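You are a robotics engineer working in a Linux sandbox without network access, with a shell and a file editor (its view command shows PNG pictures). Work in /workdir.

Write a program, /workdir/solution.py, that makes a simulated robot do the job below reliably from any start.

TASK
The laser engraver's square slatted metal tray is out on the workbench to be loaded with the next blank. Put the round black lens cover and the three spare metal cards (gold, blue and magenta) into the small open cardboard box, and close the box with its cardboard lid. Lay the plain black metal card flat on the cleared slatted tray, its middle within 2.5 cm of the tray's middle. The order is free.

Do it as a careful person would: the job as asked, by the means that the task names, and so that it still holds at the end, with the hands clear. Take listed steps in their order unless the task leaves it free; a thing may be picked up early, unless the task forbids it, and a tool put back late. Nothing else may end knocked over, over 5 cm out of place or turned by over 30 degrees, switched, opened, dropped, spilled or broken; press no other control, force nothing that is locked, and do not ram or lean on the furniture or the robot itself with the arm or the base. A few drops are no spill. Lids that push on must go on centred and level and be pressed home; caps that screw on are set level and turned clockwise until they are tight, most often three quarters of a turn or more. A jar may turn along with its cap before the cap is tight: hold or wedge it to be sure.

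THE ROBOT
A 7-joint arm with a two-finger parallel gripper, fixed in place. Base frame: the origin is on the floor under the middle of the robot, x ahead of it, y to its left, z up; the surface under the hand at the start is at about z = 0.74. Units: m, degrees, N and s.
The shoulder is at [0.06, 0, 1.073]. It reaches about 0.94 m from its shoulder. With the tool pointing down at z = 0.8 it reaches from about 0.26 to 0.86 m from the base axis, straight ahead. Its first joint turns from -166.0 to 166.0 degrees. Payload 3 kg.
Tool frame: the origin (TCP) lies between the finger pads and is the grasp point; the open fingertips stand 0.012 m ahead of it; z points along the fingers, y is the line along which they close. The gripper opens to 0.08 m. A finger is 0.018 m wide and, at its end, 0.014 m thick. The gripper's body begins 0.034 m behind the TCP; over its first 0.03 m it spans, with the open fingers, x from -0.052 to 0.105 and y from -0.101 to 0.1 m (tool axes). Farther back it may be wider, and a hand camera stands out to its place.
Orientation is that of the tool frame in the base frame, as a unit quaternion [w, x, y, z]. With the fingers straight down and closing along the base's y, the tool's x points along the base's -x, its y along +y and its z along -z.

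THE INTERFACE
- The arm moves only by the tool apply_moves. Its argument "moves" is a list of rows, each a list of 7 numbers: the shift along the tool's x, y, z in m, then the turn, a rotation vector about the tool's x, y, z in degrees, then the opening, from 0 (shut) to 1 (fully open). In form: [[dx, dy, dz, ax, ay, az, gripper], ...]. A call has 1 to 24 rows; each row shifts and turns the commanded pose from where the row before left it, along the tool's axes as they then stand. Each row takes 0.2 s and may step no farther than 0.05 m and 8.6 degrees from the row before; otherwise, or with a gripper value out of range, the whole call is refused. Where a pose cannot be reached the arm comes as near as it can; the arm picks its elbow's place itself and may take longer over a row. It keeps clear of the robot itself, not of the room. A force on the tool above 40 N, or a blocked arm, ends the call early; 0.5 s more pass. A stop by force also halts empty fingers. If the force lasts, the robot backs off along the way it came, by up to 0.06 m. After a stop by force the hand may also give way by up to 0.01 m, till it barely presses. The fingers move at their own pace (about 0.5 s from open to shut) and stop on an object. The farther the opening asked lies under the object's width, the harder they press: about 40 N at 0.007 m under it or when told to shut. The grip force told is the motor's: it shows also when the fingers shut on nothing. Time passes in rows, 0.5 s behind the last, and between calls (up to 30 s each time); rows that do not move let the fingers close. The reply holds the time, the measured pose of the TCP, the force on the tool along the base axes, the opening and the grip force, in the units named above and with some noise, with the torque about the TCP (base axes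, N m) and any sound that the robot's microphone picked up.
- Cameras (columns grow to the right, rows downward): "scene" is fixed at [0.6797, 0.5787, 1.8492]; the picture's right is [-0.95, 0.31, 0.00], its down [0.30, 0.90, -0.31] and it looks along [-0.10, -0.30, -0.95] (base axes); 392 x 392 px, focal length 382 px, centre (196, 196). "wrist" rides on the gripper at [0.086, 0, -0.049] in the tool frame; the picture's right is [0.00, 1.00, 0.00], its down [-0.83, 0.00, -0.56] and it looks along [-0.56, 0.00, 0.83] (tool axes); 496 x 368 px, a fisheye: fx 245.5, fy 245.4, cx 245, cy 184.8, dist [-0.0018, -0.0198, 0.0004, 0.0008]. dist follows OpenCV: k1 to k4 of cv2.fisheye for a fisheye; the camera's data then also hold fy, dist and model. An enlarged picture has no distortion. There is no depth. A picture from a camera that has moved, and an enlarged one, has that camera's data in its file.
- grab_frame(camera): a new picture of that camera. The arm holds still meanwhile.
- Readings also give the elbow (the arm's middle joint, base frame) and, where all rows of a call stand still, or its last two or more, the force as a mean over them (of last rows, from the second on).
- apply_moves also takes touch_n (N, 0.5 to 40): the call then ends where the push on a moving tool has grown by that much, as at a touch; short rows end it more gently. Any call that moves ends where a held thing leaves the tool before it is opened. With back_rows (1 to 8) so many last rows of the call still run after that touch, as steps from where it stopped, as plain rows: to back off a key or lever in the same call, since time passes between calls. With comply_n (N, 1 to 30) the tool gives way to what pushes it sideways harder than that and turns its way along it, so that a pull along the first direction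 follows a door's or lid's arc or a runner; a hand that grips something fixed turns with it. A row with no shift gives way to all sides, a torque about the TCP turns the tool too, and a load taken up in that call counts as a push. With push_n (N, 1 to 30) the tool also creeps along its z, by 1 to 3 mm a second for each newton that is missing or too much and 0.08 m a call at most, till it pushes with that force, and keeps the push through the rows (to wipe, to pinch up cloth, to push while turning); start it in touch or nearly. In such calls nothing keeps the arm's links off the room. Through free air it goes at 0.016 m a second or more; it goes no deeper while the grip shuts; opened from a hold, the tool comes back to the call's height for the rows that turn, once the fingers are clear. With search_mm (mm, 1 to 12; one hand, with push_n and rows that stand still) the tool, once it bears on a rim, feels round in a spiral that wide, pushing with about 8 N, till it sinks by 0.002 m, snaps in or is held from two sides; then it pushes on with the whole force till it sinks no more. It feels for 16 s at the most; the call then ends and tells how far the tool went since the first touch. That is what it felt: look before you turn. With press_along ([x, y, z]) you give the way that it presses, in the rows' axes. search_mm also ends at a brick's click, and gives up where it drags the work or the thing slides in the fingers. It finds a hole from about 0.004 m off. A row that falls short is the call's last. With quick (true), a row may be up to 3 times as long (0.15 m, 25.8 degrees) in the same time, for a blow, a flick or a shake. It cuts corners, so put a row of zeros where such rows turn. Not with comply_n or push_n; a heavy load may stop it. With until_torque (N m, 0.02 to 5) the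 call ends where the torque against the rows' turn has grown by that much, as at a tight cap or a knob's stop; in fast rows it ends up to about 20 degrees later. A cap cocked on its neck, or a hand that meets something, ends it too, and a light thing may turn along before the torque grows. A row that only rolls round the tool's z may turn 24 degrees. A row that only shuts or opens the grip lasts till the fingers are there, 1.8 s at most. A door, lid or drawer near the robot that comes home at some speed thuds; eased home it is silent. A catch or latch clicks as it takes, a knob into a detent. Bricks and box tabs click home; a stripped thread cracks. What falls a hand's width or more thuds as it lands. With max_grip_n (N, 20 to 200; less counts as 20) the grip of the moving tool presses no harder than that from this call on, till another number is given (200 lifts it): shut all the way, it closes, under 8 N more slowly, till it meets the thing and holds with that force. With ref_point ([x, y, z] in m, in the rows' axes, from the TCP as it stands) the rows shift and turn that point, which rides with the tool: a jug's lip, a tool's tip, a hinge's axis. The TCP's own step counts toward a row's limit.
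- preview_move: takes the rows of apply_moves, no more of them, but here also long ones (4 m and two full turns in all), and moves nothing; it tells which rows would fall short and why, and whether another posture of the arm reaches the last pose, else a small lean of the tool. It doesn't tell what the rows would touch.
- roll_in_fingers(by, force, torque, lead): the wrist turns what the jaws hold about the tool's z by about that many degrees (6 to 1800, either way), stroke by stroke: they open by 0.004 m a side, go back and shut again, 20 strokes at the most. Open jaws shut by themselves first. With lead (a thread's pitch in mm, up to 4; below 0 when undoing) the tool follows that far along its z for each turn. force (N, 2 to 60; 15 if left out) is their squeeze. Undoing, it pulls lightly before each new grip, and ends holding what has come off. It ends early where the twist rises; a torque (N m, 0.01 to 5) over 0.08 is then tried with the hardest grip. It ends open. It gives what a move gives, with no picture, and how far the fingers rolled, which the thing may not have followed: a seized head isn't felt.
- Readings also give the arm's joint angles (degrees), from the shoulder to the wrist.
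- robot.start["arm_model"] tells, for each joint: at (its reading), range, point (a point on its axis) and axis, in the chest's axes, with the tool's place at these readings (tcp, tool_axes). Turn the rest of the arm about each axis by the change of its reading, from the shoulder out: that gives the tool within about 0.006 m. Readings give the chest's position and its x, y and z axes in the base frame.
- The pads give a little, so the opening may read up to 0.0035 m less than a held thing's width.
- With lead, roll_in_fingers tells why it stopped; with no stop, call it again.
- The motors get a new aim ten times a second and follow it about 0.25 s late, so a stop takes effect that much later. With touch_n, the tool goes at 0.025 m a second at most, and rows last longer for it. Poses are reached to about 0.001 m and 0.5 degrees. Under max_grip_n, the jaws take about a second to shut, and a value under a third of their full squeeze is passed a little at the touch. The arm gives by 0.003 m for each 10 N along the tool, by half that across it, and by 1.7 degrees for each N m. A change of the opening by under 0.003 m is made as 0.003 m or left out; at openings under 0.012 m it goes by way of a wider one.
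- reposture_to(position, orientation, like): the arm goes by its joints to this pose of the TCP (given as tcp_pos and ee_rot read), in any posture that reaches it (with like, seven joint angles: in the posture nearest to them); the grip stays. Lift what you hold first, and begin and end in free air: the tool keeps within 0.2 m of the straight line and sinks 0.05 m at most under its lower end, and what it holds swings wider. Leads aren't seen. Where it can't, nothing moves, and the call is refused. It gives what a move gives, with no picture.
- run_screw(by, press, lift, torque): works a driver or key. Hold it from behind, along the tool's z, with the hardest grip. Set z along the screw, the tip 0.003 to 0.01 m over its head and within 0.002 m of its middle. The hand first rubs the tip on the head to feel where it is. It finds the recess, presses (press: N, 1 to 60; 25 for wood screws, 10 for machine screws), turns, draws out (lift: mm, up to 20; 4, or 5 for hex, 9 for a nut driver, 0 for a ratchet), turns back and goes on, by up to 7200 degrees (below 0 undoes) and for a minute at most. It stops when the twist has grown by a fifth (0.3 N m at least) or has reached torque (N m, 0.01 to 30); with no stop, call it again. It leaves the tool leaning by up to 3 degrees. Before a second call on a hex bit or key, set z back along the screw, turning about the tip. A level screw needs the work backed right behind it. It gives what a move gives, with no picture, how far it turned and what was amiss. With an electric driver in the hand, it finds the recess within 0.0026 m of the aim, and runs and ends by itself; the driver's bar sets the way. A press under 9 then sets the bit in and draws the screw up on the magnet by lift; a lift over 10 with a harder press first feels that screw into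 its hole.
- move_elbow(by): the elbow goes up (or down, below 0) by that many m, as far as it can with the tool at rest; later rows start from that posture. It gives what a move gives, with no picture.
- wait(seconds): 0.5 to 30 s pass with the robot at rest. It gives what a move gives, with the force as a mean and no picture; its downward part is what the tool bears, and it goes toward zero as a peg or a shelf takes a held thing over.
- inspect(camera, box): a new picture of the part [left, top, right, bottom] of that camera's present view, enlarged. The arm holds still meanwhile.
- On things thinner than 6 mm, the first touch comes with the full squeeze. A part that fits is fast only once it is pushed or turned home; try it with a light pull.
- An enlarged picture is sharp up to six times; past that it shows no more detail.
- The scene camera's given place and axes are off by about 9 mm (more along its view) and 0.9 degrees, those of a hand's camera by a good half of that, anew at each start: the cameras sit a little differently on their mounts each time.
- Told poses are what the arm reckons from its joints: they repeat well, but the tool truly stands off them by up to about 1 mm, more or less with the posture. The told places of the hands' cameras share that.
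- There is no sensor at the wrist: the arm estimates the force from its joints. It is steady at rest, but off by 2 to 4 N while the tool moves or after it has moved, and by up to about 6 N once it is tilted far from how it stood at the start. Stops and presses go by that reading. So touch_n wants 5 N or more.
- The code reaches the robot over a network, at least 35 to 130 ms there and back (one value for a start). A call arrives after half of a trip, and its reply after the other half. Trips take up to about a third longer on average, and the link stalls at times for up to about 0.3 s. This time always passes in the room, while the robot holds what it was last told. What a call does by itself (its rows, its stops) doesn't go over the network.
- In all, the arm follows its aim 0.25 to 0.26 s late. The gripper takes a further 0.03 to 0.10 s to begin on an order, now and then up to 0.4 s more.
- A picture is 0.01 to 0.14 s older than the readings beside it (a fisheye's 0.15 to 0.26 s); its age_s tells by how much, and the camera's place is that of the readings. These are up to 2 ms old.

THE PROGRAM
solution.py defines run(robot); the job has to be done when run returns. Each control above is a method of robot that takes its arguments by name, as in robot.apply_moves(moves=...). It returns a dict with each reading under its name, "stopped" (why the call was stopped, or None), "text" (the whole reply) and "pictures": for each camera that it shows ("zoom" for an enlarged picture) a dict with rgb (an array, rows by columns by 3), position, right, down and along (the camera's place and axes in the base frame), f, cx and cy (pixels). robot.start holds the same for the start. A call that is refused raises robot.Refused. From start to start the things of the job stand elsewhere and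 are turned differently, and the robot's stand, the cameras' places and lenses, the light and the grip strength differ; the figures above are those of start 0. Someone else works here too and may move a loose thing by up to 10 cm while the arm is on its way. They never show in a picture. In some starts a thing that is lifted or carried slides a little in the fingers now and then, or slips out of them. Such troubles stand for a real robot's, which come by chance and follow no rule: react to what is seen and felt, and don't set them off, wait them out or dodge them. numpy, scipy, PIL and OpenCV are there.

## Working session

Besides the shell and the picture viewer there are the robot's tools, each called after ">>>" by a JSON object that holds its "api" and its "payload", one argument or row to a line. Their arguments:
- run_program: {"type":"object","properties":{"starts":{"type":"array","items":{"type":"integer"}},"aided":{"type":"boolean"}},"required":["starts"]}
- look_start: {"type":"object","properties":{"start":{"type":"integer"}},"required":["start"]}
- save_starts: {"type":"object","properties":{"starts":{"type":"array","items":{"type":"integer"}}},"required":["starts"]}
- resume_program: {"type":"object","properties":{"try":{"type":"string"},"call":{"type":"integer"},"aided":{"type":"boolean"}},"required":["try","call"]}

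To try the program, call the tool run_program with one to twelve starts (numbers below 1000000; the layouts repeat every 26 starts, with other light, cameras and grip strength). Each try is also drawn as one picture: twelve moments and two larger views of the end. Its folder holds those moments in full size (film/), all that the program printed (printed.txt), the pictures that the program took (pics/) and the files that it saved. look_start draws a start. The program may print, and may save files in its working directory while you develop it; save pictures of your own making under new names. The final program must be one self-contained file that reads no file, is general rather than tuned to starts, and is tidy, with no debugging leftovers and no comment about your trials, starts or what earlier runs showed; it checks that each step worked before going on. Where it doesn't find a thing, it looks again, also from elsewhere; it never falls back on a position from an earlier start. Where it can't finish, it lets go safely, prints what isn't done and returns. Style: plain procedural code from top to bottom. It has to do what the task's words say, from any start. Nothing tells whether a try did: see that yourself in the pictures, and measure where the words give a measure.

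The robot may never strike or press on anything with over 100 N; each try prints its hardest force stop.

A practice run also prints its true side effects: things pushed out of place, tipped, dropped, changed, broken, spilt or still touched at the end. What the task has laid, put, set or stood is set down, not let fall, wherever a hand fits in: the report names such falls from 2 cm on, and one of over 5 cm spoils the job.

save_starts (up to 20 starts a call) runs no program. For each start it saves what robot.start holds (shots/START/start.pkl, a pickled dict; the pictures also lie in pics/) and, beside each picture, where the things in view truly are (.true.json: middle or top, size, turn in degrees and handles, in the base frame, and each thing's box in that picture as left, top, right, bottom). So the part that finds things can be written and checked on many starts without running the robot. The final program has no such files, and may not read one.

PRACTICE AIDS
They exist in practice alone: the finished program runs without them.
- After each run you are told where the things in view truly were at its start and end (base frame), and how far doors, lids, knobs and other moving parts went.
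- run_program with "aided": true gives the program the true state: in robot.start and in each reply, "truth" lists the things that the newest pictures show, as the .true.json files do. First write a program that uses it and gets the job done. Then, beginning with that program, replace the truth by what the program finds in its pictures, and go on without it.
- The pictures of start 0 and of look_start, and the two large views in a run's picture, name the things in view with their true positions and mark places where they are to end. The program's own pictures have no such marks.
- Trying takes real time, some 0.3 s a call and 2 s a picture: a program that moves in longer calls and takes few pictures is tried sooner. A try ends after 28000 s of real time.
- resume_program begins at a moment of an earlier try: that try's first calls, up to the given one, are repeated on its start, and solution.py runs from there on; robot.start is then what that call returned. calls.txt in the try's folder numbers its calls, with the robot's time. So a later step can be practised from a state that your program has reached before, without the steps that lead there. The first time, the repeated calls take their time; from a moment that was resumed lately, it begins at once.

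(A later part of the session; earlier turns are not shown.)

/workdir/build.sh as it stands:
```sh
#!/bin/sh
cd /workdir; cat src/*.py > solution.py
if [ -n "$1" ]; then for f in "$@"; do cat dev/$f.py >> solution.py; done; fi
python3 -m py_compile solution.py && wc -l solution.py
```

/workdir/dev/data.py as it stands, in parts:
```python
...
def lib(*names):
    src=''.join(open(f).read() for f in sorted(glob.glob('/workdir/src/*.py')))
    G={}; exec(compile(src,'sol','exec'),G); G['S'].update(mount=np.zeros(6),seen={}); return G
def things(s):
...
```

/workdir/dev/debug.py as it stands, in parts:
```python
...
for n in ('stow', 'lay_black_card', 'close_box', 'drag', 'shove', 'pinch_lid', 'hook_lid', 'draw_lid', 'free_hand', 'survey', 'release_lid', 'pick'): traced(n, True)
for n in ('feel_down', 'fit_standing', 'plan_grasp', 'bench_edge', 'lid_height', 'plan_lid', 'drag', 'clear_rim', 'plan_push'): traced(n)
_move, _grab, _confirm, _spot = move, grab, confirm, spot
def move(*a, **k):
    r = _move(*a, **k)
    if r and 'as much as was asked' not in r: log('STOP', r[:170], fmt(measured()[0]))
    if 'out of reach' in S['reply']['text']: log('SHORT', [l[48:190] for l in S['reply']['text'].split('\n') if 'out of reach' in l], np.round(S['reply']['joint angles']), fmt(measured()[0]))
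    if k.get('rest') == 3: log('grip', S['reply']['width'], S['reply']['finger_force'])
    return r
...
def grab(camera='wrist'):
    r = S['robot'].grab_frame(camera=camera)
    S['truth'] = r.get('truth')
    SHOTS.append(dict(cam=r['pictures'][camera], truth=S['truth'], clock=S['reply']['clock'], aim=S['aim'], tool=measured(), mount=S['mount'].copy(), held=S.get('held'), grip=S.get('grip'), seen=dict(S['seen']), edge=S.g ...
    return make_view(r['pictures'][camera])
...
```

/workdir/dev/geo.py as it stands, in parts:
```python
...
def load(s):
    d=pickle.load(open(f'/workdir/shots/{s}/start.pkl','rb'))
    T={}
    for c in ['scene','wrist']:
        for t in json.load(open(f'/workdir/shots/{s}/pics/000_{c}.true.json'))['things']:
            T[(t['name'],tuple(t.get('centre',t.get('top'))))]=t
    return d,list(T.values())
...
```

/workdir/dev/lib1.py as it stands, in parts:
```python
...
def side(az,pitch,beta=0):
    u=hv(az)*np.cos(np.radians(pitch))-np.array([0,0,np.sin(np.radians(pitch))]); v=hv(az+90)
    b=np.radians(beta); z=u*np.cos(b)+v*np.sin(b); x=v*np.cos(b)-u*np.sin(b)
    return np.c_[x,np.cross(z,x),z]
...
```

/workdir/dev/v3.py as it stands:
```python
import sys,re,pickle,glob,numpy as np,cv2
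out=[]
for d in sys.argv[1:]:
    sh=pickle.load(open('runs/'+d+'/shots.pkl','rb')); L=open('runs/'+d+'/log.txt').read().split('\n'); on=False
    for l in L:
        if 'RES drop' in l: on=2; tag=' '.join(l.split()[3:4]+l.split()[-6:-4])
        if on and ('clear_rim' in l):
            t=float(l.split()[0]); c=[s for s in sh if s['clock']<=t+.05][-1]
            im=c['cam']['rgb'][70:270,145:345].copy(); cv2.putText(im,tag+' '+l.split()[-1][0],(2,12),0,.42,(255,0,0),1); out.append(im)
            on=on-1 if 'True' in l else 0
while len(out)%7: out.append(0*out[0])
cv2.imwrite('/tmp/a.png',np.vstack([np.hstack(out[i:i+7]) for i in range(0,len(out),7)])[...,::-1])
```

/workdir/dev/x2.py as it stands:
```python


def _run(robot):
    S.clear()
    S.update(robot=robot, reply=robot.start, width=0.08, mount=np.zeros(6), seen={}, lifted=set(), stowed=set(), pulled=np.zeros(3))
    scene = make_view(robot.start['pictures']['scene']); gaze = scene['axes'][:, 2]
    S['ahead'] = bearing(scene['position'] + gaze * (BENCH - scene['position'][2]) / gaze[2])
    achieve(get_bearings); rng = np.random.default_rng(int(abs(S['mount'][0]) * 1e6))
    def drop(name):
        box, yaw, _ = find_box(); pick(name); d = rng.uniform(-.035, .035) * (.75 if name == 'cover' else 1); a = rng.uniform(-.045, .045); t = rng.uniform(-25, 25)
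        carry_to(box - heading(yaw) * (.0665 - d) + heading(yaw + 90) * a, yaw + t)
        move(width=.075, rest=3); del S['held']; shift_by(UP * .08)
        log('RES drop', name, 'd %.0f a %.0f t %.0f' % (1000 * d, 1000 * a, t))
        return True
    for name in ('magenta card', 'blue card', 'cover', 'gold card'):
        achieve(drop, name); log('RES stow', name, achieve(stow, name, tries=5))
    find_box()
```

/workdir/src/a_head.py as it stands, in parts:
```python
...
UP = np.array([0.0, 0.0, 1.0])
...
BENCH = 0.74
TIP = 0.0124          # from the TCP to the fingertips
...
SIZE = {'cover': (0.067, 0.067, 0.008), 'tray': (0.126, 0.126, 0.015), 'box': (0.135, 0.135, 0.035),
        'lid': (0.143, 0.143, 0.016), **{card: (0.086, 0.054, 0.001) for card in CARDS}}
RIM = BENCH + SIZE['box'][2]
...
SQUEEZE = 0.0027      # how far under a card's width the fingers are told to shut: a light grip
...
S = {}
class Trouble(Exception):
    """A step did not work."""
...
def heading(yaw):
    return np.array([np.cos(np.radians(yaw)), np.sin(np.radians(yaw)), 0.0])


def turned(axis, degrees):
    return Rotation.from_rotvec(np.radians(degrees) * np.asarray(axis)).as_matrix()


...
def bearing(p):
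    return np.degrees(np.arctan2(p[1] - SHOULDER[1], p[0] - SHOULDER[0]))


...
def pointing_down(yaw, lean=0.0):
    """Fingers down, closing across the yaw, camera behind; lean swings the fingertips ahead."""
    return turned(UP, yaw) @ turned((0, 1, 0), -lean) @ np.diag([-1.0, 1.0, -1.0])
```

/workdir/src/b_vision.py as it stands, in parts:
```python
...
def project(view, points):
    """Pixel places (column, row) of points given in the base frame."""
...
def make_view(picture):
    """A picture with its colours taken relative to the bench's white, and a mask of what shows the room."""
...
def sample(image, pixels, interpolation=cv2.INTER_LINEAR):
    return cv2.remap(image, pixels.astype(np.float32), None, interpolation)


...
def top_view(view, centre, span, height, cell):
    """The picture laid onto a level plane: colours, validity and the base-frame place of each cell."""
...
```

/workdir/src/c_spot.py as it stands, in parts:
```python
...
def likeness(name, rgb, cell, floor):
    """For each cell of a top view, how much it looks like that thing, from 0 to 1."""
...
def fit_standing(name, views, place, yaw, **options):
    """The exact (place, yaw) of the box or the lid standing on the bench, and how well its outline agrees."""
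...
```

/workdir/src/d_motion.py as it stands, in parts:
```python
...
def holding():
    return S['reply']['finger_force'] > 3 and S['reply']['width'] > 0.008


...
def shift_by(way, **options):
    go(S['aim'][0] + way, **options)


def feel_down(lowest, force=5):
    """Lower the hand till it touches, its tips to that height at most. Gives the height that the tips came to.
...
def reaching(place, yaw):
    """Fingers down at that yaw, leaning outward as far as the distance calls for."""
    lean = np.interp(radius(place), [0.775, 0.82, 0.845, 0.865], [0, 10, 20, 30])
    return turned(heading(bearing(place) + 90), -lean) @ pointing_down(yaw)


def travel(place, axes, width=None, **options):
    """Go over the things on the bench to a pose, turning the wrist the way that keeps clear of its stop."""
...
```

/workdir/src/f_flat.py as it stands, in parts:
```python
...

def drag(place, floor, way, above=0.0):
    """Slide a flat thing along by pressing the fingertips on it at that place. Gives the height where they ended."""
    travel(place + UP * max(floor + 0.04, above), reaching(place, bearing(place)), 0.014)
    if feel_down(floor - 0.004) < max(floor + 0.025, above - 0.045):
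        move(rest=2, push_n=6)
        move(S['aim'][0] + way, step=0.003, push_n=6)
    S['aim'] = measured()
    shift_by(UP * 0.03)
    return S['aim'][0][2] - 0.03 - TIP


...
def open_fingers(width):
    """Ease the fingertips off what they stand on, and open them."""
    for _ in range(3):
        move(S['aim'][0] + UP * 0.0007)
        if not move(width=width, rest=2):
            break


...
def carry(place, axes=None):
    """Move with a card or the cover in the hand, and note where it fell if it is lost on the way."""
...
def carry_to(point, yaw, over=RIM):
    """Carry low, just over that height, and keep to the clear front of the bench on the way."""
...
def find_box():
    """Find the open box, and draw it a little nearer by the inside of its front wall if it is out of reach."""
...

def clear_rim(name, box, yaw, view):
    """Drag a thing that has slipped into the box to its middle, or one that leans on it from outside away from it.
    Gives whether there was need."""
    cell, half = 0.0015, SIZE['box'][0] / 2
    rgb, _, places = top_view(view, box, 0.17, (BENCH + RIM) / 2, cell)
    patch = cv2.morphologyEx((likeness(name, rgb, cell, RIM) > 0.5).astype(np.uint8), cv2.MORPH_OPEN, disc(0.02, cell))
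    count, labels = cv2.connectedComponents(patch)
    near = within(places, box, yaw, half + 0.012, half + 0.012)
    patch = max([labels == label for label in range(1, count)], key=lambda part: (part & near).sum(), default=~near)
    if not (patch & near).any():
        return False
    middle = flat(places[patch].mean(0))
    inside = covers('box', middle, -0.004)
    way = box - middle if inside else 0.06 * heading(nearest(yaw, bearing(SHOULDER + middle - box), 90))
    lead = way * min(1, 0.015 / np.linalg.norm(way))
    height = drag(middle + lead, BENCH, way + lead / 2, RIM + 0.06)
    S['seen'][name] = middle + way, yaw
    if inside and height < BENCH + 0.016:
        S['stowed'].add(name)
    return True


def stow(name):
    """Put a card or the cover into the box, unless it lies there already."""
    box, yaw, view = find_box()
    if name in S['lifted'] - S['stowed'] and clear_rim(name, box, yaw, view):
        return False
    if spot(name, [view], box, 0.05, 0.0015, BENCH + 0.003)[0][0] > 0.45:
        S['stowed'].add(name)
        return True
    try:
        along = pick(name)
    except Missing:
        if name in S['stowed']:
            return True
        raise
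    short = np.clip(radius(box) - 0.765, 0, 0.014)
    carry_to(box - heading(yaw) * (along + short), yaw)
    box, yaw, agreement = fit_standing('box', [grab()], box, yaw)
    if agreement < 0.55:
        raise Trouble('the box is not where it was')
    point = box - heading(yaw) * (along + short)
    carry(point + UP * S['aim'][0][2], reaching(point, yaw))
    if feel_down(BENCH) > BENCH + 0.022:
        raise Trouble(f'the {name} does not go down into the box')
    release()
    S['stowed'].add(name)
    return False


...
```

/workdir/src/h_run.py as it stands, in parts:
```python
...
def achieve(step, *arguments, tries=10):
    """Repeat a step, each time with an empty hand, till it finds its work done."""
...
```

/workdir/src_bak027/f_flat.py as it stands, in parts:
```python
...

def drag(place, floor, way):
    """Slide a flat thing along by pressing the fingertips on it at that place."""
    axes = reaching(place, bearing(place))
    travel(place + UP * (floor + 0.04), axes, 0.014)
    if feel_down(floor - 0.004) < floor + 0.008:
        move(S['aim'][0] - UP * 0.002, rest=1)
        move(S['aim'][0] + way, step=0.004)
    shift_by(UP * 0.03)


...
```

>>> {"api": "run_program", "payload": {
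  "starts": [6,8,13,23,3],
  "aided": true
}}

```text
start 6: the program ran to its end; ended at 304 s after 206 calls; force stops 0; side effects: mailer was pushed out of place; picture: runs/030_start6/film.png
truly, at the start (base frame, m): black lens cover middle [0.304, 0.516, 0.759], turned -45.0 degrees; small mailing box middle [0.643, 0.532, 0.757], turned -59.0 degrees; metal card middle [0.227, 0.621, 0.74], turned -163.0 degrees; metal card middle [0.363, 0.392, 0.74], turned -116.0 degrees; metal card middle [0.511, 0.424, 0.74], turned -119.0 degrees; mailing box lid middle [0.587, 0.255, 0.748], turned 17.0 degrees; metal card middle [0.291, 0.706, 0.74], turned -45.0 degrees; slatted laser bed top [0.304, 0.516, 0.755], turned -44.0 degrees; slatted aluminium tray middle [0.304, 0.516, 0.747], turned -45.0 degrees
truly, at the end (base frame, m): black lens cover middle [0.493, 0.513, 0.755], turned -77.0 degrees; small mailing box middle [0.464, 0.501, 0.757], turned -58.0 degrees; metal card middle [0.466, 0.501, 0.765], turned 123.0 degrees; metal card middle [0.439, 0.492, 0.761], turned -64.0 degrees; metal card middle [0.492, 0.499, 0.752], turned -58.0 degrees; mailing box lid middle [0.587, 0.255, 0.748], turned 17.0 degrees; metal card middle [0.291, 0.706, 0.74], turned -45.0 degrees; slatted laser bed top [0.292, 0.512, 0.755], turned -49.0 degrees; slatted aluminium tray middle [0.292, 0.512, 0.747], turned -50.0 degrees; grey spacer middle [0.427, 0.687, 0.748], turned -45.0 degrees; grey spacer middle [0.468, 0.729, 0.748], turned -45.0 degrees
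truly, parts that move: amber laser shield slides from 0 (shut) to 165 (open) mm: 165 at the start, 165 to 165 on the way, 165 at the end

start 8: the program ran to its end; ended at 273 s after 181 calls; force stops 0; side effects: none; picture: runs/030_start8/film.png
truly, at the start (base frame, m): black lens cover middle [0.339, 0.41, 0.759], turned -45.0 degrees; small mailing box middle [0.634, 0.442, 0.757], turned 140.0 degrees; metal card middle [0.082, 0.792, 0.74], turned 62.0 degrees; metal card middle [0.448, 0.274, 0.74], turned 111.0 degrees; metal card middle [0.485, 0.16, 0.74], turned 73.0 degrees; mailing box lid middle [0.652, 0.214, 0.748], turned -146.0 degrees; metal card middle [0.143, 0.701, 0.74], turned -45.0 degrees; slatted laser bed top [0.339, 0.41, 0.755], turned -44.0 degrees; slatted aluminium tray middle [0.339, 0.41, 0.747], turned -45.0 degrees; grey spacer middle [0.462, 0.581, 0.748], turned -45.0 degrees
truly, at the end (base frame, m): black lens cover middle [0.66, 0.464, 0.75], turned -46.0 degrees; small mailing box middle [0.639, 0.445, 0.757], turned 140.0 degrees; metal card middle [0.638, 0.445, 0.754], turned -40.0 degrees; metal card middle [0.666, 0.45, 0.745], turned 140.0 degrees; mailing box lid middle [0.652, 0.214, 0.748], turned -146.0 degrees; metal card middle [0.143, 0.701, 0.74], turned -45.0 degrees; slatted laser bed top [0.34, 0.41, 0.755], turned -44.0 degrees; grey spacer middle [0.462, 0.581, 0.748], turned -45.0 degrees; grey spacer middle [0.504, 0.622, 0.748], turned -45.0 degrees; slatted aluminium tray middle [0.34, 0.41, 0.747], turned -45.0 degrees; amber laser shield middle [0.882, 0.493, 1.06], slid to 0.165 (shut 0.0, open 0.165); laser engraver middle [0.904, 0.559, 0.92], turned -45.0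 degrees
truly, parts that move: amber laser shield slides from 0 (shut) to 165 (open) mm: 165 at the start, 165 to 165 on the way, 165 at the end

start 13: the program ran to its end; ended at 409 s after 267 calls; force stops 0; side effects: none; picture: runs/030_start13/film.png
truly, at the start (base frame, m): black lens cover middle [0.339, 0.552, 0.759], turned -45.0 degrees; small mailing box middle [0.649, 0.525, 0.757], turned 101.0 degrees; metal card middle [0.275, 0.74, 0.74], turned -177.0 degrees; metal card middle [0.402, 0.351, 0.74], turned -123.0 degrees; metal card middle [0.708, 0.349, 0.74], turned -145.0 degrees; mailing box lid middle [0.621, 0.246, 0.748], turned 44.0 degrees; metal card middle [0.193, 0.603, 0.74], turned -45.0 degrees; slatted laser bed top [0.339, 0.552, 0.755], turned -44.0 degrees; slatted aluminium tray middle [0.339, 0.552, 0.747], turned -45.0 degrees
truly, at the end (base frame, m): black lens cover middle [0.643, 0.515, 0.75], turned -88.0 degrees; small mailing box middle [0.657, 0.529, 0.757], turned 98.0 degrees; metal card middle [0.644, 0.525, 0.754], turned 99.0 degrees; metal card middle [0.642, 0.527, 0.744], turned -82.0 degrees; metal card middle [0.666, 0.529, 0.745], turned -80.0 degrees; mailing box lid middle [0.621, 0.246, 0.748], turned 44.0 degrees; metal card middle [0.193, 0.603, 0.74], turned -45.0 degrees; slatted laser bed top [0.339, 0.552, 0.755], turned -44.0 degrees; amber laser shield middle [0.882, 0.634, 1.06], slid to 0.165 (shut 0.0, open 0.165); slatted aluminium tray middle [0.339, 0.552, 0.747], turned -45.0 degrees; grey spacer middle [0.462, 0.722, 0.748], turned -45.0 degrees; grey spacer middle [0.504, 0.764, 0.748], turned -45.0 degrees; laser engraver middle [0.904, 0.701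, 0.92], turned -45.0 degrees
truly, parts that move: amber laser shield slides from 0 (shut) to 165 (open) mm: 165 at the start, 165 to 165 on the way, 165 at the end; laser power switch turns from -12 (shut) to 12 (open) degrees: 12 at the start, 12 to 12 on the way, 12 at the end
Trying again: the box is not where it was

start 23: the program crashed; ended at 455 s after 352 calls; force stops 0; side effects: mailer was pushed out of place; card blue is still touched; picture: runs/030_start23/film.png
truly, at the start (base frame, m): black lens cover middle [0.375, 0.516, 0.759], turned -45.0 degrees; small mailing box middle [0.653, 0.512, 0.757], turned 119.0 degrees; metal card middle [0.074, 0.742, 0.74], turned -67.0 degrees; metal card middle [0.591, 0.236, 0.74], turned 47.0 degrees; metal card middle [0.512, 0.316, 0.74], turned -60.0 degrees; mailing box lid middle [0.701, 0.297, 0.748], turned 42.0 degrees; metal card middle [0.297, 0.635, 0.74], turned -45.0 degrees; slatted laser bed top [0.375, 0.516, 0.755], turned -44.0 degrees; slatted aluminium tray middle [0.375, 0.516, 0.747], turned -45.0 degrees
truly, at the end (base frame, m): black lens cover middle [0.375, 0.516, 0.759], turned -45.0 degrees; small mailing box middle [0.706, 0.536, 0.757], turned 120.0 degrees; metal card middle [0.074, 0.742, 0.74], turned -67.0 degrees; metal card middle [0.705, 0.547, 0.744], turned 120.0 degrees; metal card middle [0.694, 0.481, 0.775], turned -83.0 degrees; mailing box lid middle [0.701, 0.297, 0.748], turned 42.0 degrees; metal card middle [0.297, 0.635, 0.74], turned -45.0 degrees; slatted laser bed top [0.375, 0.516, 0.755], turned -44.0 degrees; grey spacer middle [0.497, 0.687, 0.748], turned -45.0 degrees; grey spacer middle [0.539, 0.729,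 0.748], turned -45.0 degrees; slatted aluminium tray middle [0.375, 0.516, 0.747], turned -45.0 degrees; laser engraver middle [0.939, 0.666, 0.92], turned -45.0 degrees
truly, parts that move: amber laser shield slides from 0 (shut) to 165 (open) mm: 165 at the start, 165 to 165 on the way, 165 at the end
he fingers found no room beside what they were to push
Trying again: the fingers found no room beside what they were to push
Trying again: the fingers found no room beside what they were to push
Trying again: the fingers found no room beside what they were to push
Trying again: the fingers found no room beside what they were to push
Trying again: the fingers found no room beside what they were to push
Trying again: the fingers found no room beside what they were to push
Trying again: the fingers found no room beside what they were to push
Trying again: the fingers found no room beside what they were to push
Trying again: the fingers found no room beside what they were to push
Trying again: the fingers found no room beside what they were to push
Trying again: the fingers found no room beside what they were to push
Trying again: the fingers found no room beside what they were to push
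Trying again: the fingers found no room beside what they were to push
Trying again: the fingers found no room beside what they were to push
Trying again: the fingers found no room beside what they were to push
Trying again: the fingers found no room beside what they were to push
Trying again: the fingers found no room beside what they were to push
Trying again: the fingers found no room beside what they were to push
Trying again: the fingers found no room beside what they were to push
Trying again: the fingers found no room beside what they were to push
Trying again: the fingers found no room beside what they were to push
Trying again: the fingers found no room beside what they were to push
Trying again: the fingers found no room beside what they were to push
Traceback (most recent call last):
  File "solution.py", line 1075, in run
    try: _run(robot)
         ~~~~^^^^^^^
  File "solution.py", line 1095, in _run
    find_box()
    ~~~~~~~~^^
  File "solution.py", line 665, in find_box
    shove(wall, yaw + 180, RIM - 0.012, wall + pull)
    ~~~~~^^^^^^^^^^^^^^^^^^^^^^^^^^^^^^^^^^^^^^^^^^^
  File "solution.py", line 1025, in g
    try: r = f(*a, **k)
             ~^^^^^^^^^
  File "solution.py", line 649, in shove
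    raise Trouble('the fingers found no room beside what they were to push')
<run_path>.Trouble: the fingers found no room beside what they were to push

start 3: the program ran to its end; ended at 286 s after 188 calls; force stops 0; side effects: mailer was pushed out of place; picture: runs/030_start3/film.png
truly, at the start (base frame, m): black lens cover middle [0.375, 0.516, 0.759], turned -45.0 degrees; small mailing box middle [0.631, 0.504, 0.757], turned -22.0 degrees; metal card middle [0.015, 0.841, 0.74], turned -65.0 degrees; metal card middle [0.563, 0.272, 0.74], turned -35.0 degrees; metal card middle [0.649, 0.217, 0.74], turned -117.0 degrees; mailing box lid middle [0.764, 0.302, 0.748], turned -45.0 degrees; metal card middle [0.218, 0.75, 0.74], turned -45.0 degrees; slatted laser bed top [0.375, 0.516, 0.755], turned -44.0 degrees; slatted aluminium tray middle [0.375, 0.516, 0.747], turned -45.0 degrees; grey spacer middle [0.497, 0.687, 0.748], turned -45.0 degrees
truly, at the end (base frame, m): black lens cover middle [0.57, 0.547, 0.749], turned -56.0 degrees; small mailing box middle [0.56, 0.517, 0.757], turned -28.0 degrees; metal card middle [0.538, 0.482, 0.765], turned -28.0 degrees; metal card middle [0.535, 0.514, 0.744], turned -27.0 degrees; metal card middle [0.546, 0.473, 0.766], turned -2.0 degrees; mailing box lid middle [0.764, 0.302, 0.748], turned -45.0 degrees; metal card middle [0.218, 0.75, 0.74], turned -45.0 degrees; slatted laser bed top [0.373, 0.515, 0.755], turned -45.0 degrees; slatted aluminium tray middle [0.373, 0.515, 0.747], turned -45.0 degrees; grey spacer middle [0.497, 0.687, 0.748], turned -45.0 degrees; grey spacer middle [0.539, 0.729, 0.748], turned -45.0 degrees; amber laser shield middle [0.917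, 0.599, 1.06], slid to 0.165 (shut 0.0, open 0.165)
truly, parts that move: amber laser shield slides from 0 (shut) to 165 (open) mm: 165 at the start, 165 to 165 on the way, 165 at the end; laser stop button slides from 0 (shut) to 5 (open) mm: 0 at the start, 0 to 0 on the way, 0 at the end
```

```bash
cd /workdir && for s in 6 23 3 8; do echo == $s; grep "RES\|drag .*->\|fit_standing \[box" runs/030_start$s/log.txt | sed 's/fit_standing.*-> /   box /; s/^ *[0-9.]* *//' | cut -c1-90 | awk '/box \[/{ if (p) next; p=1; print; next} {p=0; print}' | head -22; done; python3 dev/v3.py 030_start{6,23,3,8}
```

```text
== 6
box [(645,531,0) 30.51 1]
RES drop magenta card d 13 a 14 t 7
box [(644,530,0) 30.48 0.8819]
drag [(615,523,0) 0.74 (51,12,0) 0.835] -> 0.745
box [(645,530,0) 30.59 1]
RES stow magenta card True
box [(644,529,0) 30.62 1]
drag [(513,423,0) 0.741 (-58,-55,0)] -> 0.7403
RES drop blue card d 13 a -19 t 22
box [(644,529,0) 30.65 1]
drag [(651,527,0) 0.74 (-28,9,0) 0.835] -> 0.7545
box [(617,539,0) 29.8 0.9722]
RES stow blue card True
box [(616,539,0) 29.76 1]
RES drop cover d 24 a -5 t -11
box [(617,540,0) 29.77 1]
drag [(625,541,0) 0.74 (-31,-5,0) 0.835] -> 0.762
box [(587,535,0) 29.83 0.8889]
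drag [(596,537,0) 0.74 (-31,-7,0) 0.835] -> 0.7617
box [(558,528,0) 30.43 0.8889]
drag [(568,531,0) 0.74 (-32,-8,0) 0.835] -> 0.7612
box [(525,518,0) 30.68 0.8819]
== 23
box [(653,513,0) 29.09 0.9931]
drag [(591,238,0) 0.741 (-3,-30,0)] -> 0.7404
RES drop magenta card d 18 a 28 t -1
box [(653,513,0) 29.13 0.875]
drag [(615,518,0) 0.74 (60,-7,0) 0.835] -> 0.7443
box [(710,507,0) 29.24 1]
RES stow magenta card True
box [(685,492,0) 28.96 1]
RES drop blue card d 25 a -37 t -21
box [(685,492,0) 28.9 0.8264]
drag [(677,458,0) 0.74 (13,56,0) 0.835] -> 0.7748
box [(695,532,0) 29.22 0.8681]
RES stow blue card False
box [(696,532,0) 29.28 0.8681]
RES stow cover False
box [(701,534,0) 29.54 0.8358]
RES stow gold card False
box [(706,537,0) 29.78 0.8226]
== 3
box [(631,504,0) 67.32 1]
RES drop magenta card d 13 a 19 t -14
box [(631,503,0) 67.45 0.9306]
drag [(610,485,0) 0.74 (38,33,0) 0.835] -> 0.7442
box [(643,514,0) 67.25 1]
RES stow magenta card True
box [(644,514,0) 67.32 1]
RES drop blue card d 11 a -19 t 13
box [(643,514,0) 67.32 0.9444]
drag [(647,485,0) 0.74 (-6,51,0) 0.835] -> 0.7514
box [(633,537,0) 66.38 1]
RES stow blue card True
box [(633,537,0) 66.31 1]
drag [(375,517,0) 0.763 (-16,-26,0)] -> 0.7628
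RES drop cover d 16 a -25 t -10
box [(633,537,0) 66.41 0.9931]
drag [(653,545,0) 0.74 (-40,-16,0) 0.835] -> 0.7577
box [(597,523,0) 67.75 0.8889]
drag [(614,530,0) 0.74 (-38,-17,0) 0.835] -> 0.7565
box [(566,509,0) 61.78 0.8819]
drag [(580,515,0) 0.74 (-35,-15,0) 0.835] -> 0.756
box [(544,500,0) 61.52 0.8819]
== 8
box [(633,443,0) 50.07 1]
RES drop magenta card d -27 a -11 t -7
box [(633,443,0) 50.14 0.8889]
drag [(570,350,0) 0.74 (-43,-52,0) 0.835] -> 0.7409
box [(634,444,0) 50.08 1]
RES stow magenta card True
box [(636,442,0) 50.33 1]
RES drop blue card d 34 a -7 t 16
box [(636,442,0) 50.34 1]
drag [(629,427,0) 0.74 (17,35,0) 0.835] -> 0.7483
box [(638,447,0) 50.03 1]
RES stow blue card True
box [(638,447,0) 50.09 1]
RES drop cover d -3 a 20 t 3
box [(637,447,0) 50.15 1]
drag [(616,440,0) 0.74 (43,13,0) 0.835] -> 0.7542
box [(637,446,0) 50.1 1]
RES stow cover True
box [(637,446,0) 50.11 1]
drag [(81,791,0) 0.741 (-52,-85,0)] -> 0.7414
drag [(30,712,0) 0.741 (1,-30,0)] -> 0.741
RES drop gold card d 6 a 5 t 15
```

View /tmp/a.png

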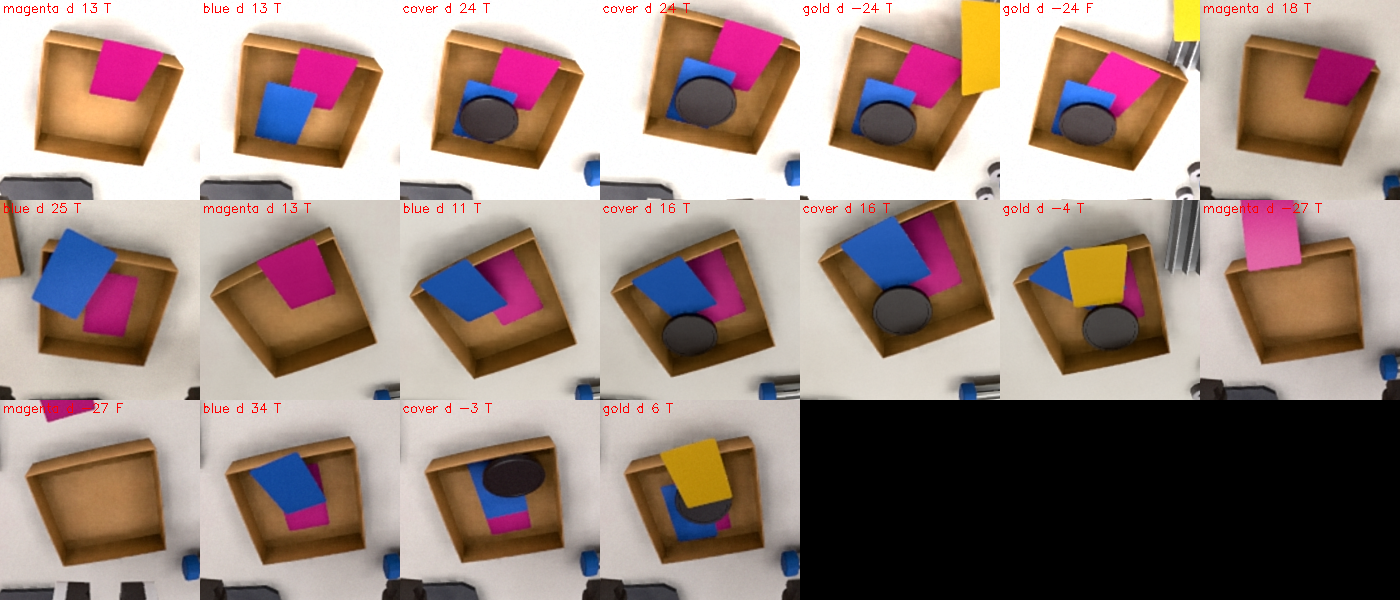

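```bash
cd /workdir/dev && cat > t10.py <<'EOF'
from data import *
G=lib(); S=G['S']; h=G['heading']
for s in range(26):
    T,ta=things(s); c=T['cover'][0]
    XY=lambda p:(round(1000*((p-c)@h(ta))+130),round(1000*((p-c)@h(ta+90))+513))
    box,by=T['box']; by=G['nearest'](by,G['bearing'](box),90)
    print(s,XY(box),'yaw %.0f'%(by-ta),'gate',XY(box-h(by)*.125),end=' | ' if s%2==0 else '\n')
EOF
python3 t10.py; cd ..; python3 - <<'EOF'
import pickle,glob,numpy as np,cv2
exec(''.join(open(f).read() for f in sorted(glob.glob('/workdir/src/*.py'))))
sh=pickle.load(open('runs/028_start6/shots.pkl','rb')); S['mount']=sh[12]['mount']
v=make_view(sh[0]['cam']); c=np.array([.304,.516,0])
X,Y=np.meshgrid(np.arange(0,700),np.arange(0,900),indexing='ij')
P=c+(X[...,None]-130)/1000*heading(45)+(Y[...,None]-513)/1000*heading(135)+UP*.77
im=(sample(v['rgb'],project(v,P)).clip(0,1)*255).astype(np.uint8)
im[::100]=(255,0,0); im[:,::100]=(255,0,0)
cv2.imwrite('/tmp/a.png',im[...,::-1])
EOF
```

```text
0 (408, 337) yaw 14 gate (287, 307) | 1 (290, 343) yaw 0 gate (165, 343)
2 (364, 234) yaw 3 gate (239, 227) | 3 (303, 323) yaw 23 gate (187, 275)
4 (349, 305) yaw -13 gate (227, 333) | 5 (309, 254) yaw -43 gate (218, 339)
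6 (381, 285) yaw -14 gate (260, 315) | 7 (317, 311) yaw -22 gate (201, 358)
8 (361, 327) yaw 5 gate (237, 316) | 9 (415, 286) yaw 15 gate (294, 254)
10 (332, 295) yaw -25 gate (218, 347) | 11 (409, 264) yaw 0 gate (284, 264)
12 (366, 280) yaw -7 gate (242, 295) | 13 (330, 275) yaw -34 gate (226, 345)
14 (339, 311) yaw -21 gate (223, 356) | 15 (302, 300) yaw 7 gate (178, 285)
16 (340, 293) yaw -23 gate (225, 342) | 17 (293, 120) yaw -6 gate (168, 133)
18 (400, 307) yaw -21 gate (283, 351) | 19 (412, 327) yaw 21 gate (295, 282)
20 (362, 236) yaw -5 gate (237, 247) | 21 (352, 301) yaw 22 gate (236, 254)
22 (309, 328) yaw -15 gate (188, 361) | 23 (324, 314) yaw -16 gate (204, 348)
24 (318, 298) yaw -12 gate (196, 324) | 25 (323, 282) yaw -2 gate (198, 286)
```

View /tmp/a.png

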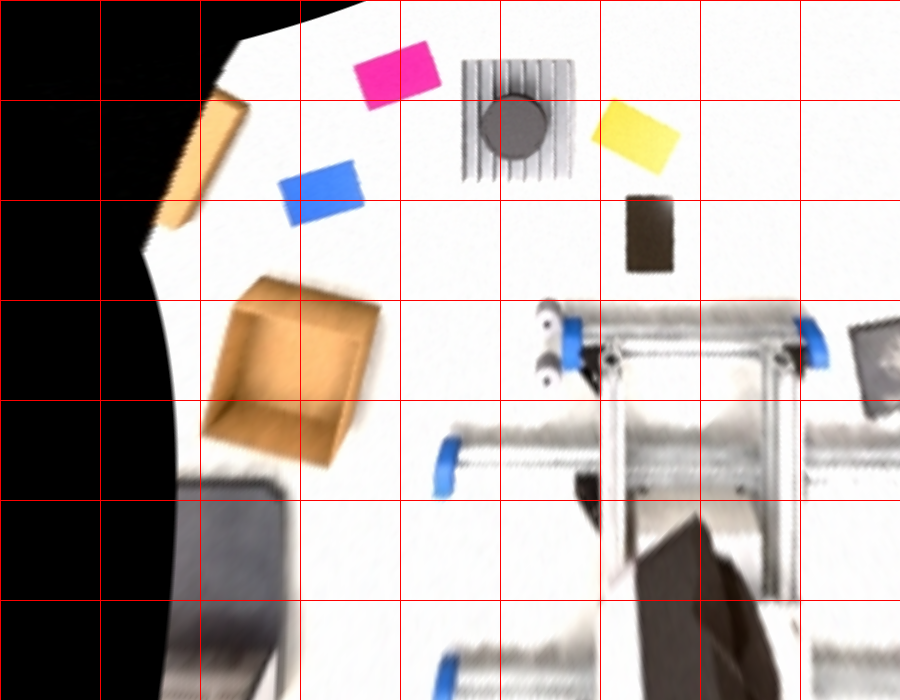

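```bash
cd /workdir && python3 - <<'EOF'
import sys,re
sys.path.insert(0,'dev'); from ed import sub
s=open('src/f_flat.py').read()
i=s.index('def clear_rim'); j=s.index("def stow(")
s=s[:i]+'''def clear_rim(name, box, yaw, view):
    """If a card that slipped leans on the box's near wall, take it by its edges and move it off to its lower side.
    Gives whether it did."""
    cell, wall = 0.0015, box - heading(yaw) * SIZE['box'][0] / 2
    rgb, _, places = top_view(view, wall, 0.08, RIM, cell)
    ahead, aside, _ = ((places[likeness(name, rgb, cell, RIM) > 0.5] - wall) @ turned(UP, yaw)).T
    at_wall = (np.abs(ahead) < 0.008) & (np.abs(aside) < 0.06)
    if at_wall.sum() < 60:
        return False
    way = heading(yaw) * np.sign(np.median(ahead))
    point = wall + way * 0.015 + heading(yaw + 90) * np.clip(np.median(aside[at_wall]), -0.014, 0.014)
    travel(point + UP * (RIM + 0.06), pointing_down(yaw), 0.07)
    feel_down(BENCH + 0.014)
    move(width=SIZE[name][1] + np.array([0.01, 0.005, 0.0005, -SQUEEZE]), rest=3)
    taken = holding()
    if taken:
        move(S['aim'][0] + way * 0.04 + UP * 0.002, step=0.005)
        S['seen'][name] = point + way * 0.06, yaw
    open_fingers(0.066)
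    shift_by(UP * 0.06, step=0.02)
    return taken


'''+s[j:]
open('src/f_flat.py','w').write(s)
sub('f_flat.py',"if name in S['lifted'] - S['stowed'] and clear_rim","if name in S['lifted'] - S['stowed'] - {'cover'} and clear_rim")
sub('f_flat.py','''def drag(place, floor, way, above=0.0):
    """Slide a flat thing along by pressing the fingertips on it at that place. Gives the height where they ended."""
    travel(place + UP * max(floor + 0.04, above), reaching(place, bearing(place)), 0.014)
    if feel_down(floor - 0.004) < max(floor + 0.025, above - 0.045):
''','''def drag(place, floor, way):
    """Slide a flat thing along by pressing the fingertips on it at that place."""
    travel(place + UP * (floor + 0.05), reaching(place, bearing(place)), 0.014)
    if feel_down(floor - 0.004) < floor + 0.025:
''')
sub('f_flat.py',"""    return S['aim'][0][2] - 0.03 - TIP
""","")
sub('f_flat.py','''    carry_to(box - heading(yaw) * (along + short), yaw)
    box, yaw, agreement = fit_standing('box', [grab()], box, yaw)
    if agreement < 0.55:
        raise Trouble('the box is not where it was')
    point = box - heading(yaw) * (along + short)
    carry(point + UP * S['aim'][0][2], reaching(point, yaw))
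''','''    carry_to(box - heading(yaw) * (along + 0.125), yaw)
    for look in (True, False):
        point = box - heading(yaw) * (along + short)
        carry(point + UP * S['aim'][0][2], reaching(point, yaw))
        if look:
            box, yaw, agreement = fit_standing('box', [grab()], box, yaw)
            if agreement < 0.55:
                raise Trouble('the box is not where it was')
''')
s=open('dev/x2.py').read()
s=s.replace("d = rng.uniform(-.035, .035) * (.75 if name == 'cover' else 1); a = rng.uniform(-.045, .045); t = rng.uniform(-25, 25)","d = rng.uniform(-.03, .04) * (.75 if name == 'cover' else 1); a = rng.uniform(-.003, .003); t = rng.uniform(-3, 3)")
s=s.replace("    find_box()\n","    achieve(find_box)\n")
open('dev/x2.py','w').write(s)
s=open('dev/debug.py').read().replace("'plan_lid', 'drag',","'plan_lid',"); open('dev/debug.py','w').write(s)
EOF
./build.sh debug x2
```

```text
1097 solution.py
```

>>> {"api": "run_program", "payload": {
  "starts": [6,8,13,23,3],
  "aided": true
}}

```text
start 6: the program ran to its end; ended at 247 s after 172 calls; force stops 0; side effects: none; picture: runs/031_start6/film.png
truly, at the start (base frame, m): black lens cover middle [0.304, 0.516, 0.759], turned -45.0 degrees; small mailing box middle [0.643, 0.532, 0.757], turned -59.0 degrees; metal card middle [0.227, 0.621, 0.74], turned -163.0 degrees; metal card middle [0.363, 0.392, 0.74], turned -116.0 degrees; metal card middle [0.511, 0.424, 0.74], turned -119.0 degrees; mailing box lid middle [0.587, 0.255, 0.748], turned 17.0 degrees; metal card middle [0.291, 0.706, 0.74], turned -45.0 degrees; slatted laser bed top [0.304, 0.516, 0.755], turned -44.0 degrees; slatted aluminium tray middle [0.304, 0.516, 0.747], turned -45.0 degrees
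truly, at the end (base frame, m): black lens cover middle [0.628, 0.522, 0.75], turned -86.0 degrees; small mailing box middle [0.644, 0.532, 0.757], turned -59.0 degrees; metal card middle [0.632, 0.525, 0.754], turned 121.0 degrees; metal card middle [0.652, 0.536, 0.744], turned -58.0 degrees; metal card middle [0.633, 0.526, 0.745], turned -59.0 degrees; mailing box lid middle [0.587, 0.255, 0.748], turned 17.0 degrees; metal card middle [0.291, 0.706, 0.74], turned -45.0 degrees; slatted laser bed top [0.304, 0.516, 0.755], turned -44.0 degrees; amber laser shield middle [0.846, 0.599, 1.06], slid to 0.165 (shut 0.0, open 0.165); grey spacer middle [0.427, 0.687, 0.748], turned -45.0 degrees; grey spacer middle [0.468, 0.729, 0.748], turned -45.0 degrees; slatted aluminium tray middle [0.304, 0.516, 0.747], turned -45.0 degrees; laser engraver middle [0.868, 0.666, 0.92], turned -45.0 degrees
truly, parts that move: amber laser shield slides from 0 (shut) to 165 (open) mm: 165 at the start, 165 to 165 on the way, 165 at the end

start 8: the program ran to its end; ended at 337 s after 228 calls; force stops 0; side effects: none; picture: runs/031_start8/film.png
truly, at the start (base frame, m): black lens cover middle [0.339, 0.41, 0.759], turned -45.0 degrees; small mailing box middle [0.634, 0.442, 0.757], turned 140.0 degrees; metal card middle [0.082, 0.792, 0.74], turned 62.0 degrees; metal card middle [0.448, 0.274, 0.74], turned 111.0 degrees; metal card middle [0.485, 0.16, 0.74], turned 73.0 degrees; mailing box lid middle [0.652, 0.214, 0.748], turned -146.0 degrees; metal card middle [0.143, 0.701, 0.74], turned -45.0 degrees; slatted laser bed top [0.339, 0.41, 0.755], turned -44.0 degrees; slatted aluminium tray middle [0.339, 0.41, 0.747], turned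 -45.0 degrees; grey spacer middle [0.462, 0.581, 0.748], turned -45.0 degrees
truly, at the end (base frame, m): black lens cover middle [0.636, 0.446, 0.75], turned -36.0 degrees; small mailing box middle [0.635, 0.444, 0.757], turned 140.0 degrees; metal card middle [0.634, 0.443, 0.754], turned -40.0 degrees; metal card middle [0.636, 0.441, 0.744], turned 140.0 degrees; metal card middle [0.635, 0.448, 0.745], turned 140.0 degrees; mailing box lid middle [0.652, 0.214, 0.748], turned -146.0 degrees; metal card middle [0.143, 0.701, 0.74], turned -45.0 degrees; slatted laser bed top [0.339, 0.41, 0.755], turned -44.0 degrees; grey spacer middle [0.462, 0.581, 0.748], turned -45.0 degrees; grey spacer middle [0.504, 0.622, 0.748], turned -45.0 degrees; slatted aluminium tray middle [0.339, 0.41, 0.747], turned -45.0 degrees; amber laser shield middle [0.882, 0.493, 1.06], slid to 0.165 (shut 0.0, open 0.165); laser engraver middle [0.904, 0.559, 0.92], turned -45.0 degrees
truly, parts that move: amber laser shield slides from 0 (shut) to 165 (open) mm: 165 at the start, 165 to 165 on the way, 165 at the end

start 13: the program ran to its end; ended at 266 s after 169 calls; force stops 0; side effects: none; picture: runs/031_start13/film.png
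truly, at the start (base frame, m): black lens cover middle [0.339, 0.552, 0.759], turned -45.0 degrees; small mailing box middle [0.649, 0.525, 0.757], turned 101.0 degrees; metal card middle [0.275, 0.74, 0.74], turned -177.0 degrees; metal card middle [0.402, 0.351, 0.74], turned -123.0 degrees; metal card middle [0.708, 0.349, 0.74], turned -145.0 degrees; mailing box lid middle [0.621, 0.246, 0.748], turned 44.0 degrees; metal card middle [0.193, 0.603, 0.74], turned -45.0 degrees; slatted laser bed top [0.339, 0.552, 0.755], turned -44.0 degrees; slatted aluminium tray middle [0.339, 0.552, 0.747], turned -45.0 degrees
truly, at the end (base frame, m): black lens cover middle [0.63, 0.516, 0.75], turned -98.0 degrees; small mailing box middle [0.65, 0.525, 0.757], turned 101.0 degrees; metal card middle [0.643, 0.519, 0.754], turned 102.0 degrees; metal card middle [0.635, 0.52, 0.745], turned -78.0 degrees; mailing box lid middle [0.621, 0.246, 0.748], turned 44.0 degrees; metal card middle [0.193, 0.603, 0.74], turned -45.0 degrees; slatted laser bed top [0.34, 0.552, 0.755], turned -44.0 degrees; slatted aluminium tray middle [0.34, 0.552, 0.747], turned -45.0 degrees; grey spacer middle [0.462, 0.722, 0.748], turned -45.0 degrees; amber laser shield middle [0.882, 0.634, 1.06], slid to 0.165 (shut 0.0, open 0.165); grey spacer middle [0.504, 0.764, 0.748], turned -45.0 degrees; laser engraver middle [0.904, 0.701, 0.92], turned -45.0 degrees
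truly, parts that move: amber laser shield slides from 0 (shut) to 165 (open) mm: 165 at the start, 165 to 165 on the way, 165 at the end

start 23: the program ran to its end; ended at 304 s after 215 calls; force stops 0; side effects: none; picture: runs/031_start23/film.png
truly, at the start (base frame, m): black lens cover middle [0.375, 0.516, 0.759], turned -45.0 degrees; small mailing box middle [0.653, 0.512, 0.757], turned 119.0 degrees; metal card middle [0.074, 0.742, 0.74], turned -67.0 degrees; metal card middle [0.591, 0.236, 0.74], turned 47.0 degrees; metal card middle [0.512, 0.316, 0.74], turned -60.0 degrees; mailing box lid middle [0.701, 0.297, 0.748], turned 42.0 degrees; metal card middle [0.297, 0.635, 0.74], turned -45.0 degrees; slatted laser bed top [0.375, 0.516, 0.755], turned -44.0 degrees; slatted aluminium tray middle [0.375, 0.516, 0.747], turned -45.0 degrees
truly, at the end (base frame, m): black lens cover middle [0.635, 0.498, 0.75], turned -71.0 degrees; small mailing box middle [0.654, 0.512, 0.757], turned 119.0 degrees; metal card middle [0.642, 0.502, 0.754], turned -59.0 degrees; metal card middle [0.641, 0.506, 0.744], turned 119.0 degrees; mailing box lid middle [0.701, 0.297, 0.748], turned 42.0 degrees; metal card middle [0.297, 0.635, 0.74], turned -45.0 degrees; slatted laser bed top [0.375, 0.516, 0.755], turned -44.0 degrees; slatted aluminium tray middle [0.375, 0.516, 0.747], turned -45.0 degrees; grey spacer middle [0.497, 0.687, 0.748], turned -45.0 degrees; grey spacer middle [0.539, 0.729, 0.748], turned -45.0 degrees; laser engraver middle [0.939, 0.666, 0.92], turned -45.0 degrees
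truly, parts that move: amber laser shield slides from 0 (shut) to 165 (open) mm: 165 at the start, 165 to 165 on the way, 165 at the end

start 3: the program ran to its end; ended at 398 s after 270 calls; force stops 0; side effects: none; picture: runs/031_start3/film.png
truly, at the start (base frame, m): black lens cover middle [0.375, 0.516, 0.759], turned -45.0 degrees; small mailing box middle [0.631, 0.504, 0.757], turned -22.0 degrees; metal card middle [0.015, 0.841, 0.74], turned -65.0 degrees; metal card middle [0.563, 0.272, 0.74], turned -35.0 degrees; metal card middle [0.649, 0.217, 0.74], turned -117.0 degrees; mailing box lid middle [0.764, 0.302, 0.748], turned -45.0 degrees; metal card middle [0.218, 0.75, 0.74], turned -45.0 degrees; slatted laser bed top [0.375, 0.516, 0.755], turned -44.0 degrees; slatted aluminium tray middle [0.375, 0.516, 0.747], turned -45.0 degrees; grey spacer middle [0.497, 0.687, 0.748], turned -45.0 degrees
truly, at the end (base frame, m): black lens cover middle [0.633, 0.506, 0.75], turned -3.0 degrees; small mailing box middle [0.632, 0.505, 0.757], turned -22.0 degrees; metal card middle [0.634, 0.514, 0.754], turned -21.0 degrees; metal card middle [0.632, 0.504, 0.745], turned -23.0 degrees; mailing box lid middle [0.764, 0.302, 0.748], turned -45.0 degrees; metal card middle [0.218, 0.75, 0.74], turned -45.0 degrees; slatted laser bed top [0.373, 0.515, 0.755], turned -45.0 degrees; slatted aluminium tray middle [0.373, 0.515, 0.747], turned -45.0 degrees; grey spacer middle [0.497, 0.687, 0.748], turned -45.0 degrees; grey spacer middle [0.539, 0.729, 0.748], turned -45.0 degrees; amber laser shield middle [0.917, 0.599, 1.06], slid to 0.165 (shut 0.0, open 0.165); laser engraver middle [0.939, 0.666, 0.92],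 turned -45.0 degrees
truly, parts that move: amber laser shield slides from 0 (shut) to 165 (open) mm: 165 at the start, 165 to 165 on the way, 165 at the end; laser stop button slides from 0 (shut) to 5 (open) mm: 0 at the start, 0 to 0 on the way, 0 at the end
```

```bash
cd /workdir && for s in 6 8 13 23 3; do echo -n "$s: "; grep "RES\|clear_rim\|drag \[" runs/031_start$s/log.txt | sed 's/clear_rim.*-> /rim/; s/^ *[0-9.]* *//; s/RES //; s/ card//; s/ a .*//; s/drag.*/D/' | tr '\n' ' '; echo; done; grep -A3 "drag \[" runs/031_start*/log.txt | grep "drag\|spot" | cut -d: -f2- | sed 's/^runs.*txt-//' | cut -c1-80 | head -24
```

```text
6: drop magenta d 36 rimTrue rimFalse stow magenta True drop blue d -13 rimTrue rimFalse stow blue True drop cover d 2 stow cover True drop gold d -28 rimTrue rimFalse stow gold True 
8: drop magenta d 17 rimTrue rimFalse stow magenta True drop blue d 26 rimTrue rimFalse stow blue True drop cover d -18 D D stow cover True D D drop gold d -18 rimTrue rimFalse D stow gold True 
13: D drop magenta d 12 rimTrue rimFalse stow magenta True drop blue d -20 rimTrue rimFalse stow blue True drop cover d 19 stow cover True D drop gold d -5 rimTrue rimFalse stow gold True 
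23: D drop magenta d -27 rimTrue rimFalse stow magenta True drop blue d -29 rimTrue rimFalse D stow blue True drop cover d 12 stow cover True drop gold d -16 rimTrue rimFalse stow gold True 
3: drop magenta d -5 rimTrue rimFalse D stow magenta True drop blue d -28 rimTrue rimFalse D stow blue True D drop cover d -19 D D D stow cover True D drop gold d 36 rimTrue rimFalse stow gold True 
 31.7   drag [(401,350,0) 0.741 (21,21,0)]
 46.3   spot magenta card [0.9583 (419,369,0) 146] 0.00
205.2   drag [(274,740,0) 0.741 (-32,-31,0)]
221.3   spot gold card [0.9515 (244,711,0) 94] 0.00
 30.2   drag [(591,238,0) 0.741 (-3,-30,0)]
 44.1   spot magenta card [0.951 (588,211,0) 138] 0.00
160.2    drag [(530,450,0) 0.741 (-33,-31,0)]
175.3    spot blue card [0.9514 (502,423,0) 34] 0.00
 72.0    drag [(579,378,0) 0.741 (-36,-26,0)]
 87.8    spot magenta card [0.9577 (547,355,0) 68] 0.00
166.5    drag [(581,377,0) 0.741 (-36,-26,0)]
182.8    spot blue card [0.961 (548,352,0) 68] 0.00
217.7   drag [(375,517,0) 0.763 (-16,-26,0)]
231.9   spot cover [0.75 (360,493,0) 0] 0.34
253.2    drag [(591,407,0) 0.748 (-11,-28,0)]
268.1    spot cover [0.7836 (580,379,0) 0] 0.01
268.1    drag [(580,379,0) 0.748 (-24,-18,0)]
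283.2    spot cover [0.7979 (557,363,0) 0] 0.02
283.2    drag [(557,363,0) 0.748 (-36,-27,0)]
299.4    spot cover [0.7857 (522,338,0) 0] 0.28
331.8   drag [(15,823,0) 0.741 (4,-80,0)]
350.8   spot gold card [0.9531 (19,763,0) 24] 0.00
140.5    drag [(568,363,0) 0.748 (-24,-17,0)]
155.4    spot cover [0.7912 (543,346,0) 0] 0.04
```

```bash
cd /workdir && awk '$1>195 && $1<245' runs/031_start3/log.txt | cut -c1-150; echo;  awk '$1>325 && $1<352' runs/031_start3/log.txt | cut -c1-150; grep -h "plan_grasp \[cover" runs/02[38]*/log.txt | grep -v "> \[(0,0,0)" | cut -c1-120
```

```text
201.4   fit_standing [box [V] (632,504,0) 67.64] -> [(631,503,0) 67.65 1]
207.2   feel_down [0.74] -> 0.7445
210.7  free_hand []
210.7  stow [blue card]
213.4   spot box [0.7566 (632,500,0) 68] 0.24
213.4   fit_standing [box [V] (632,500,0) 68] -> [(632,504,0) 67.66 1]
213.4   ERR box (0,-1) -0.3
213.4   spot blue card [0.9542 (634,504,0) 68] 0.00
213.4  RES stow blue card True
213.4  free_hand []
215.2  spot box [0.7602 (632,500,0) 68] 0.24
215.2  fit_standing [box [V] (632,500,0) 68] -> [(632,504,0) 67.64 1]
215.2  ERR box (0,-1) -0.4
215.2  pick [cover]
217.7   spot cover [0.7495 (375,517,0) 0] 0.05
217.7   ERR cover (0,1) -45.0
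217.7   plan_grasp [cover (375,517,0) 0 V] -> [(-16,-26,0) (360,491,0) 58.62]
217.7   drag [(375,517,0) 0.763 (-16,-26,0)]
224.6    feel_down [0.759] -> 0.7629
231.9   spot cover [0.75 (360,493,0) 0] 0.34
231.9   ERR cover (-0,1) 44.0
231.9   plan_grasp [cover (360,493,0) 0 V] -> [(0,0,0) (360,493,0) 58.69]
238.9   feel_down [0.751] -> 0.7549
240.9   grip 0.0658 17.4

325.9   spot box [0.7569 (632,500,0) 68] 0.24
325.9   fit_standing [box [V] (632,500,0) 68] -> [(632,504,0) 67.63 1]
325.9   ERR box (-0,-1) -0.4
325.9   spot cover [0.7851 (632,503,0) 0] 0.00
325.9  RES stow cover True
325.9  free_hand []
327.4  spot box [0.7551 (632,500,0) 68] 0.24
327.4  fit_standing [box [V] (632,500,0) 68] -> [(632,504,0) 67.61 1]
327.4  ERR box (0,-1) -0.4
327.4  pick [gold card]
331.8   spot gold card [0.9475 (14,841,0) 24] 0.10
331.8   ERR gold card (-1,0) -1.0
331.8   plan_grasp [gold card (14,841,0) 24 V] -> [(4,-80,0) (19,761,0) 24]
331.8   drag [(15,823,0) 0.741 (4,-80,0)]
338.8    feel_down [0.737] -> 0.742
350.8   spot gold card [0.9531 (19,763,0) 24] 0.00
350.8   ERR gold card (-0,-1) 0.0
350.8   plan_grasp [gold card (19,763,0) 24 V] -> [(0,0,0) (19,763,0) 24]
 97.7    plan_grasp [cover (375,517,0) 0 V] -> [(-16,-26,0) (360,491,0) 58.62]
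```

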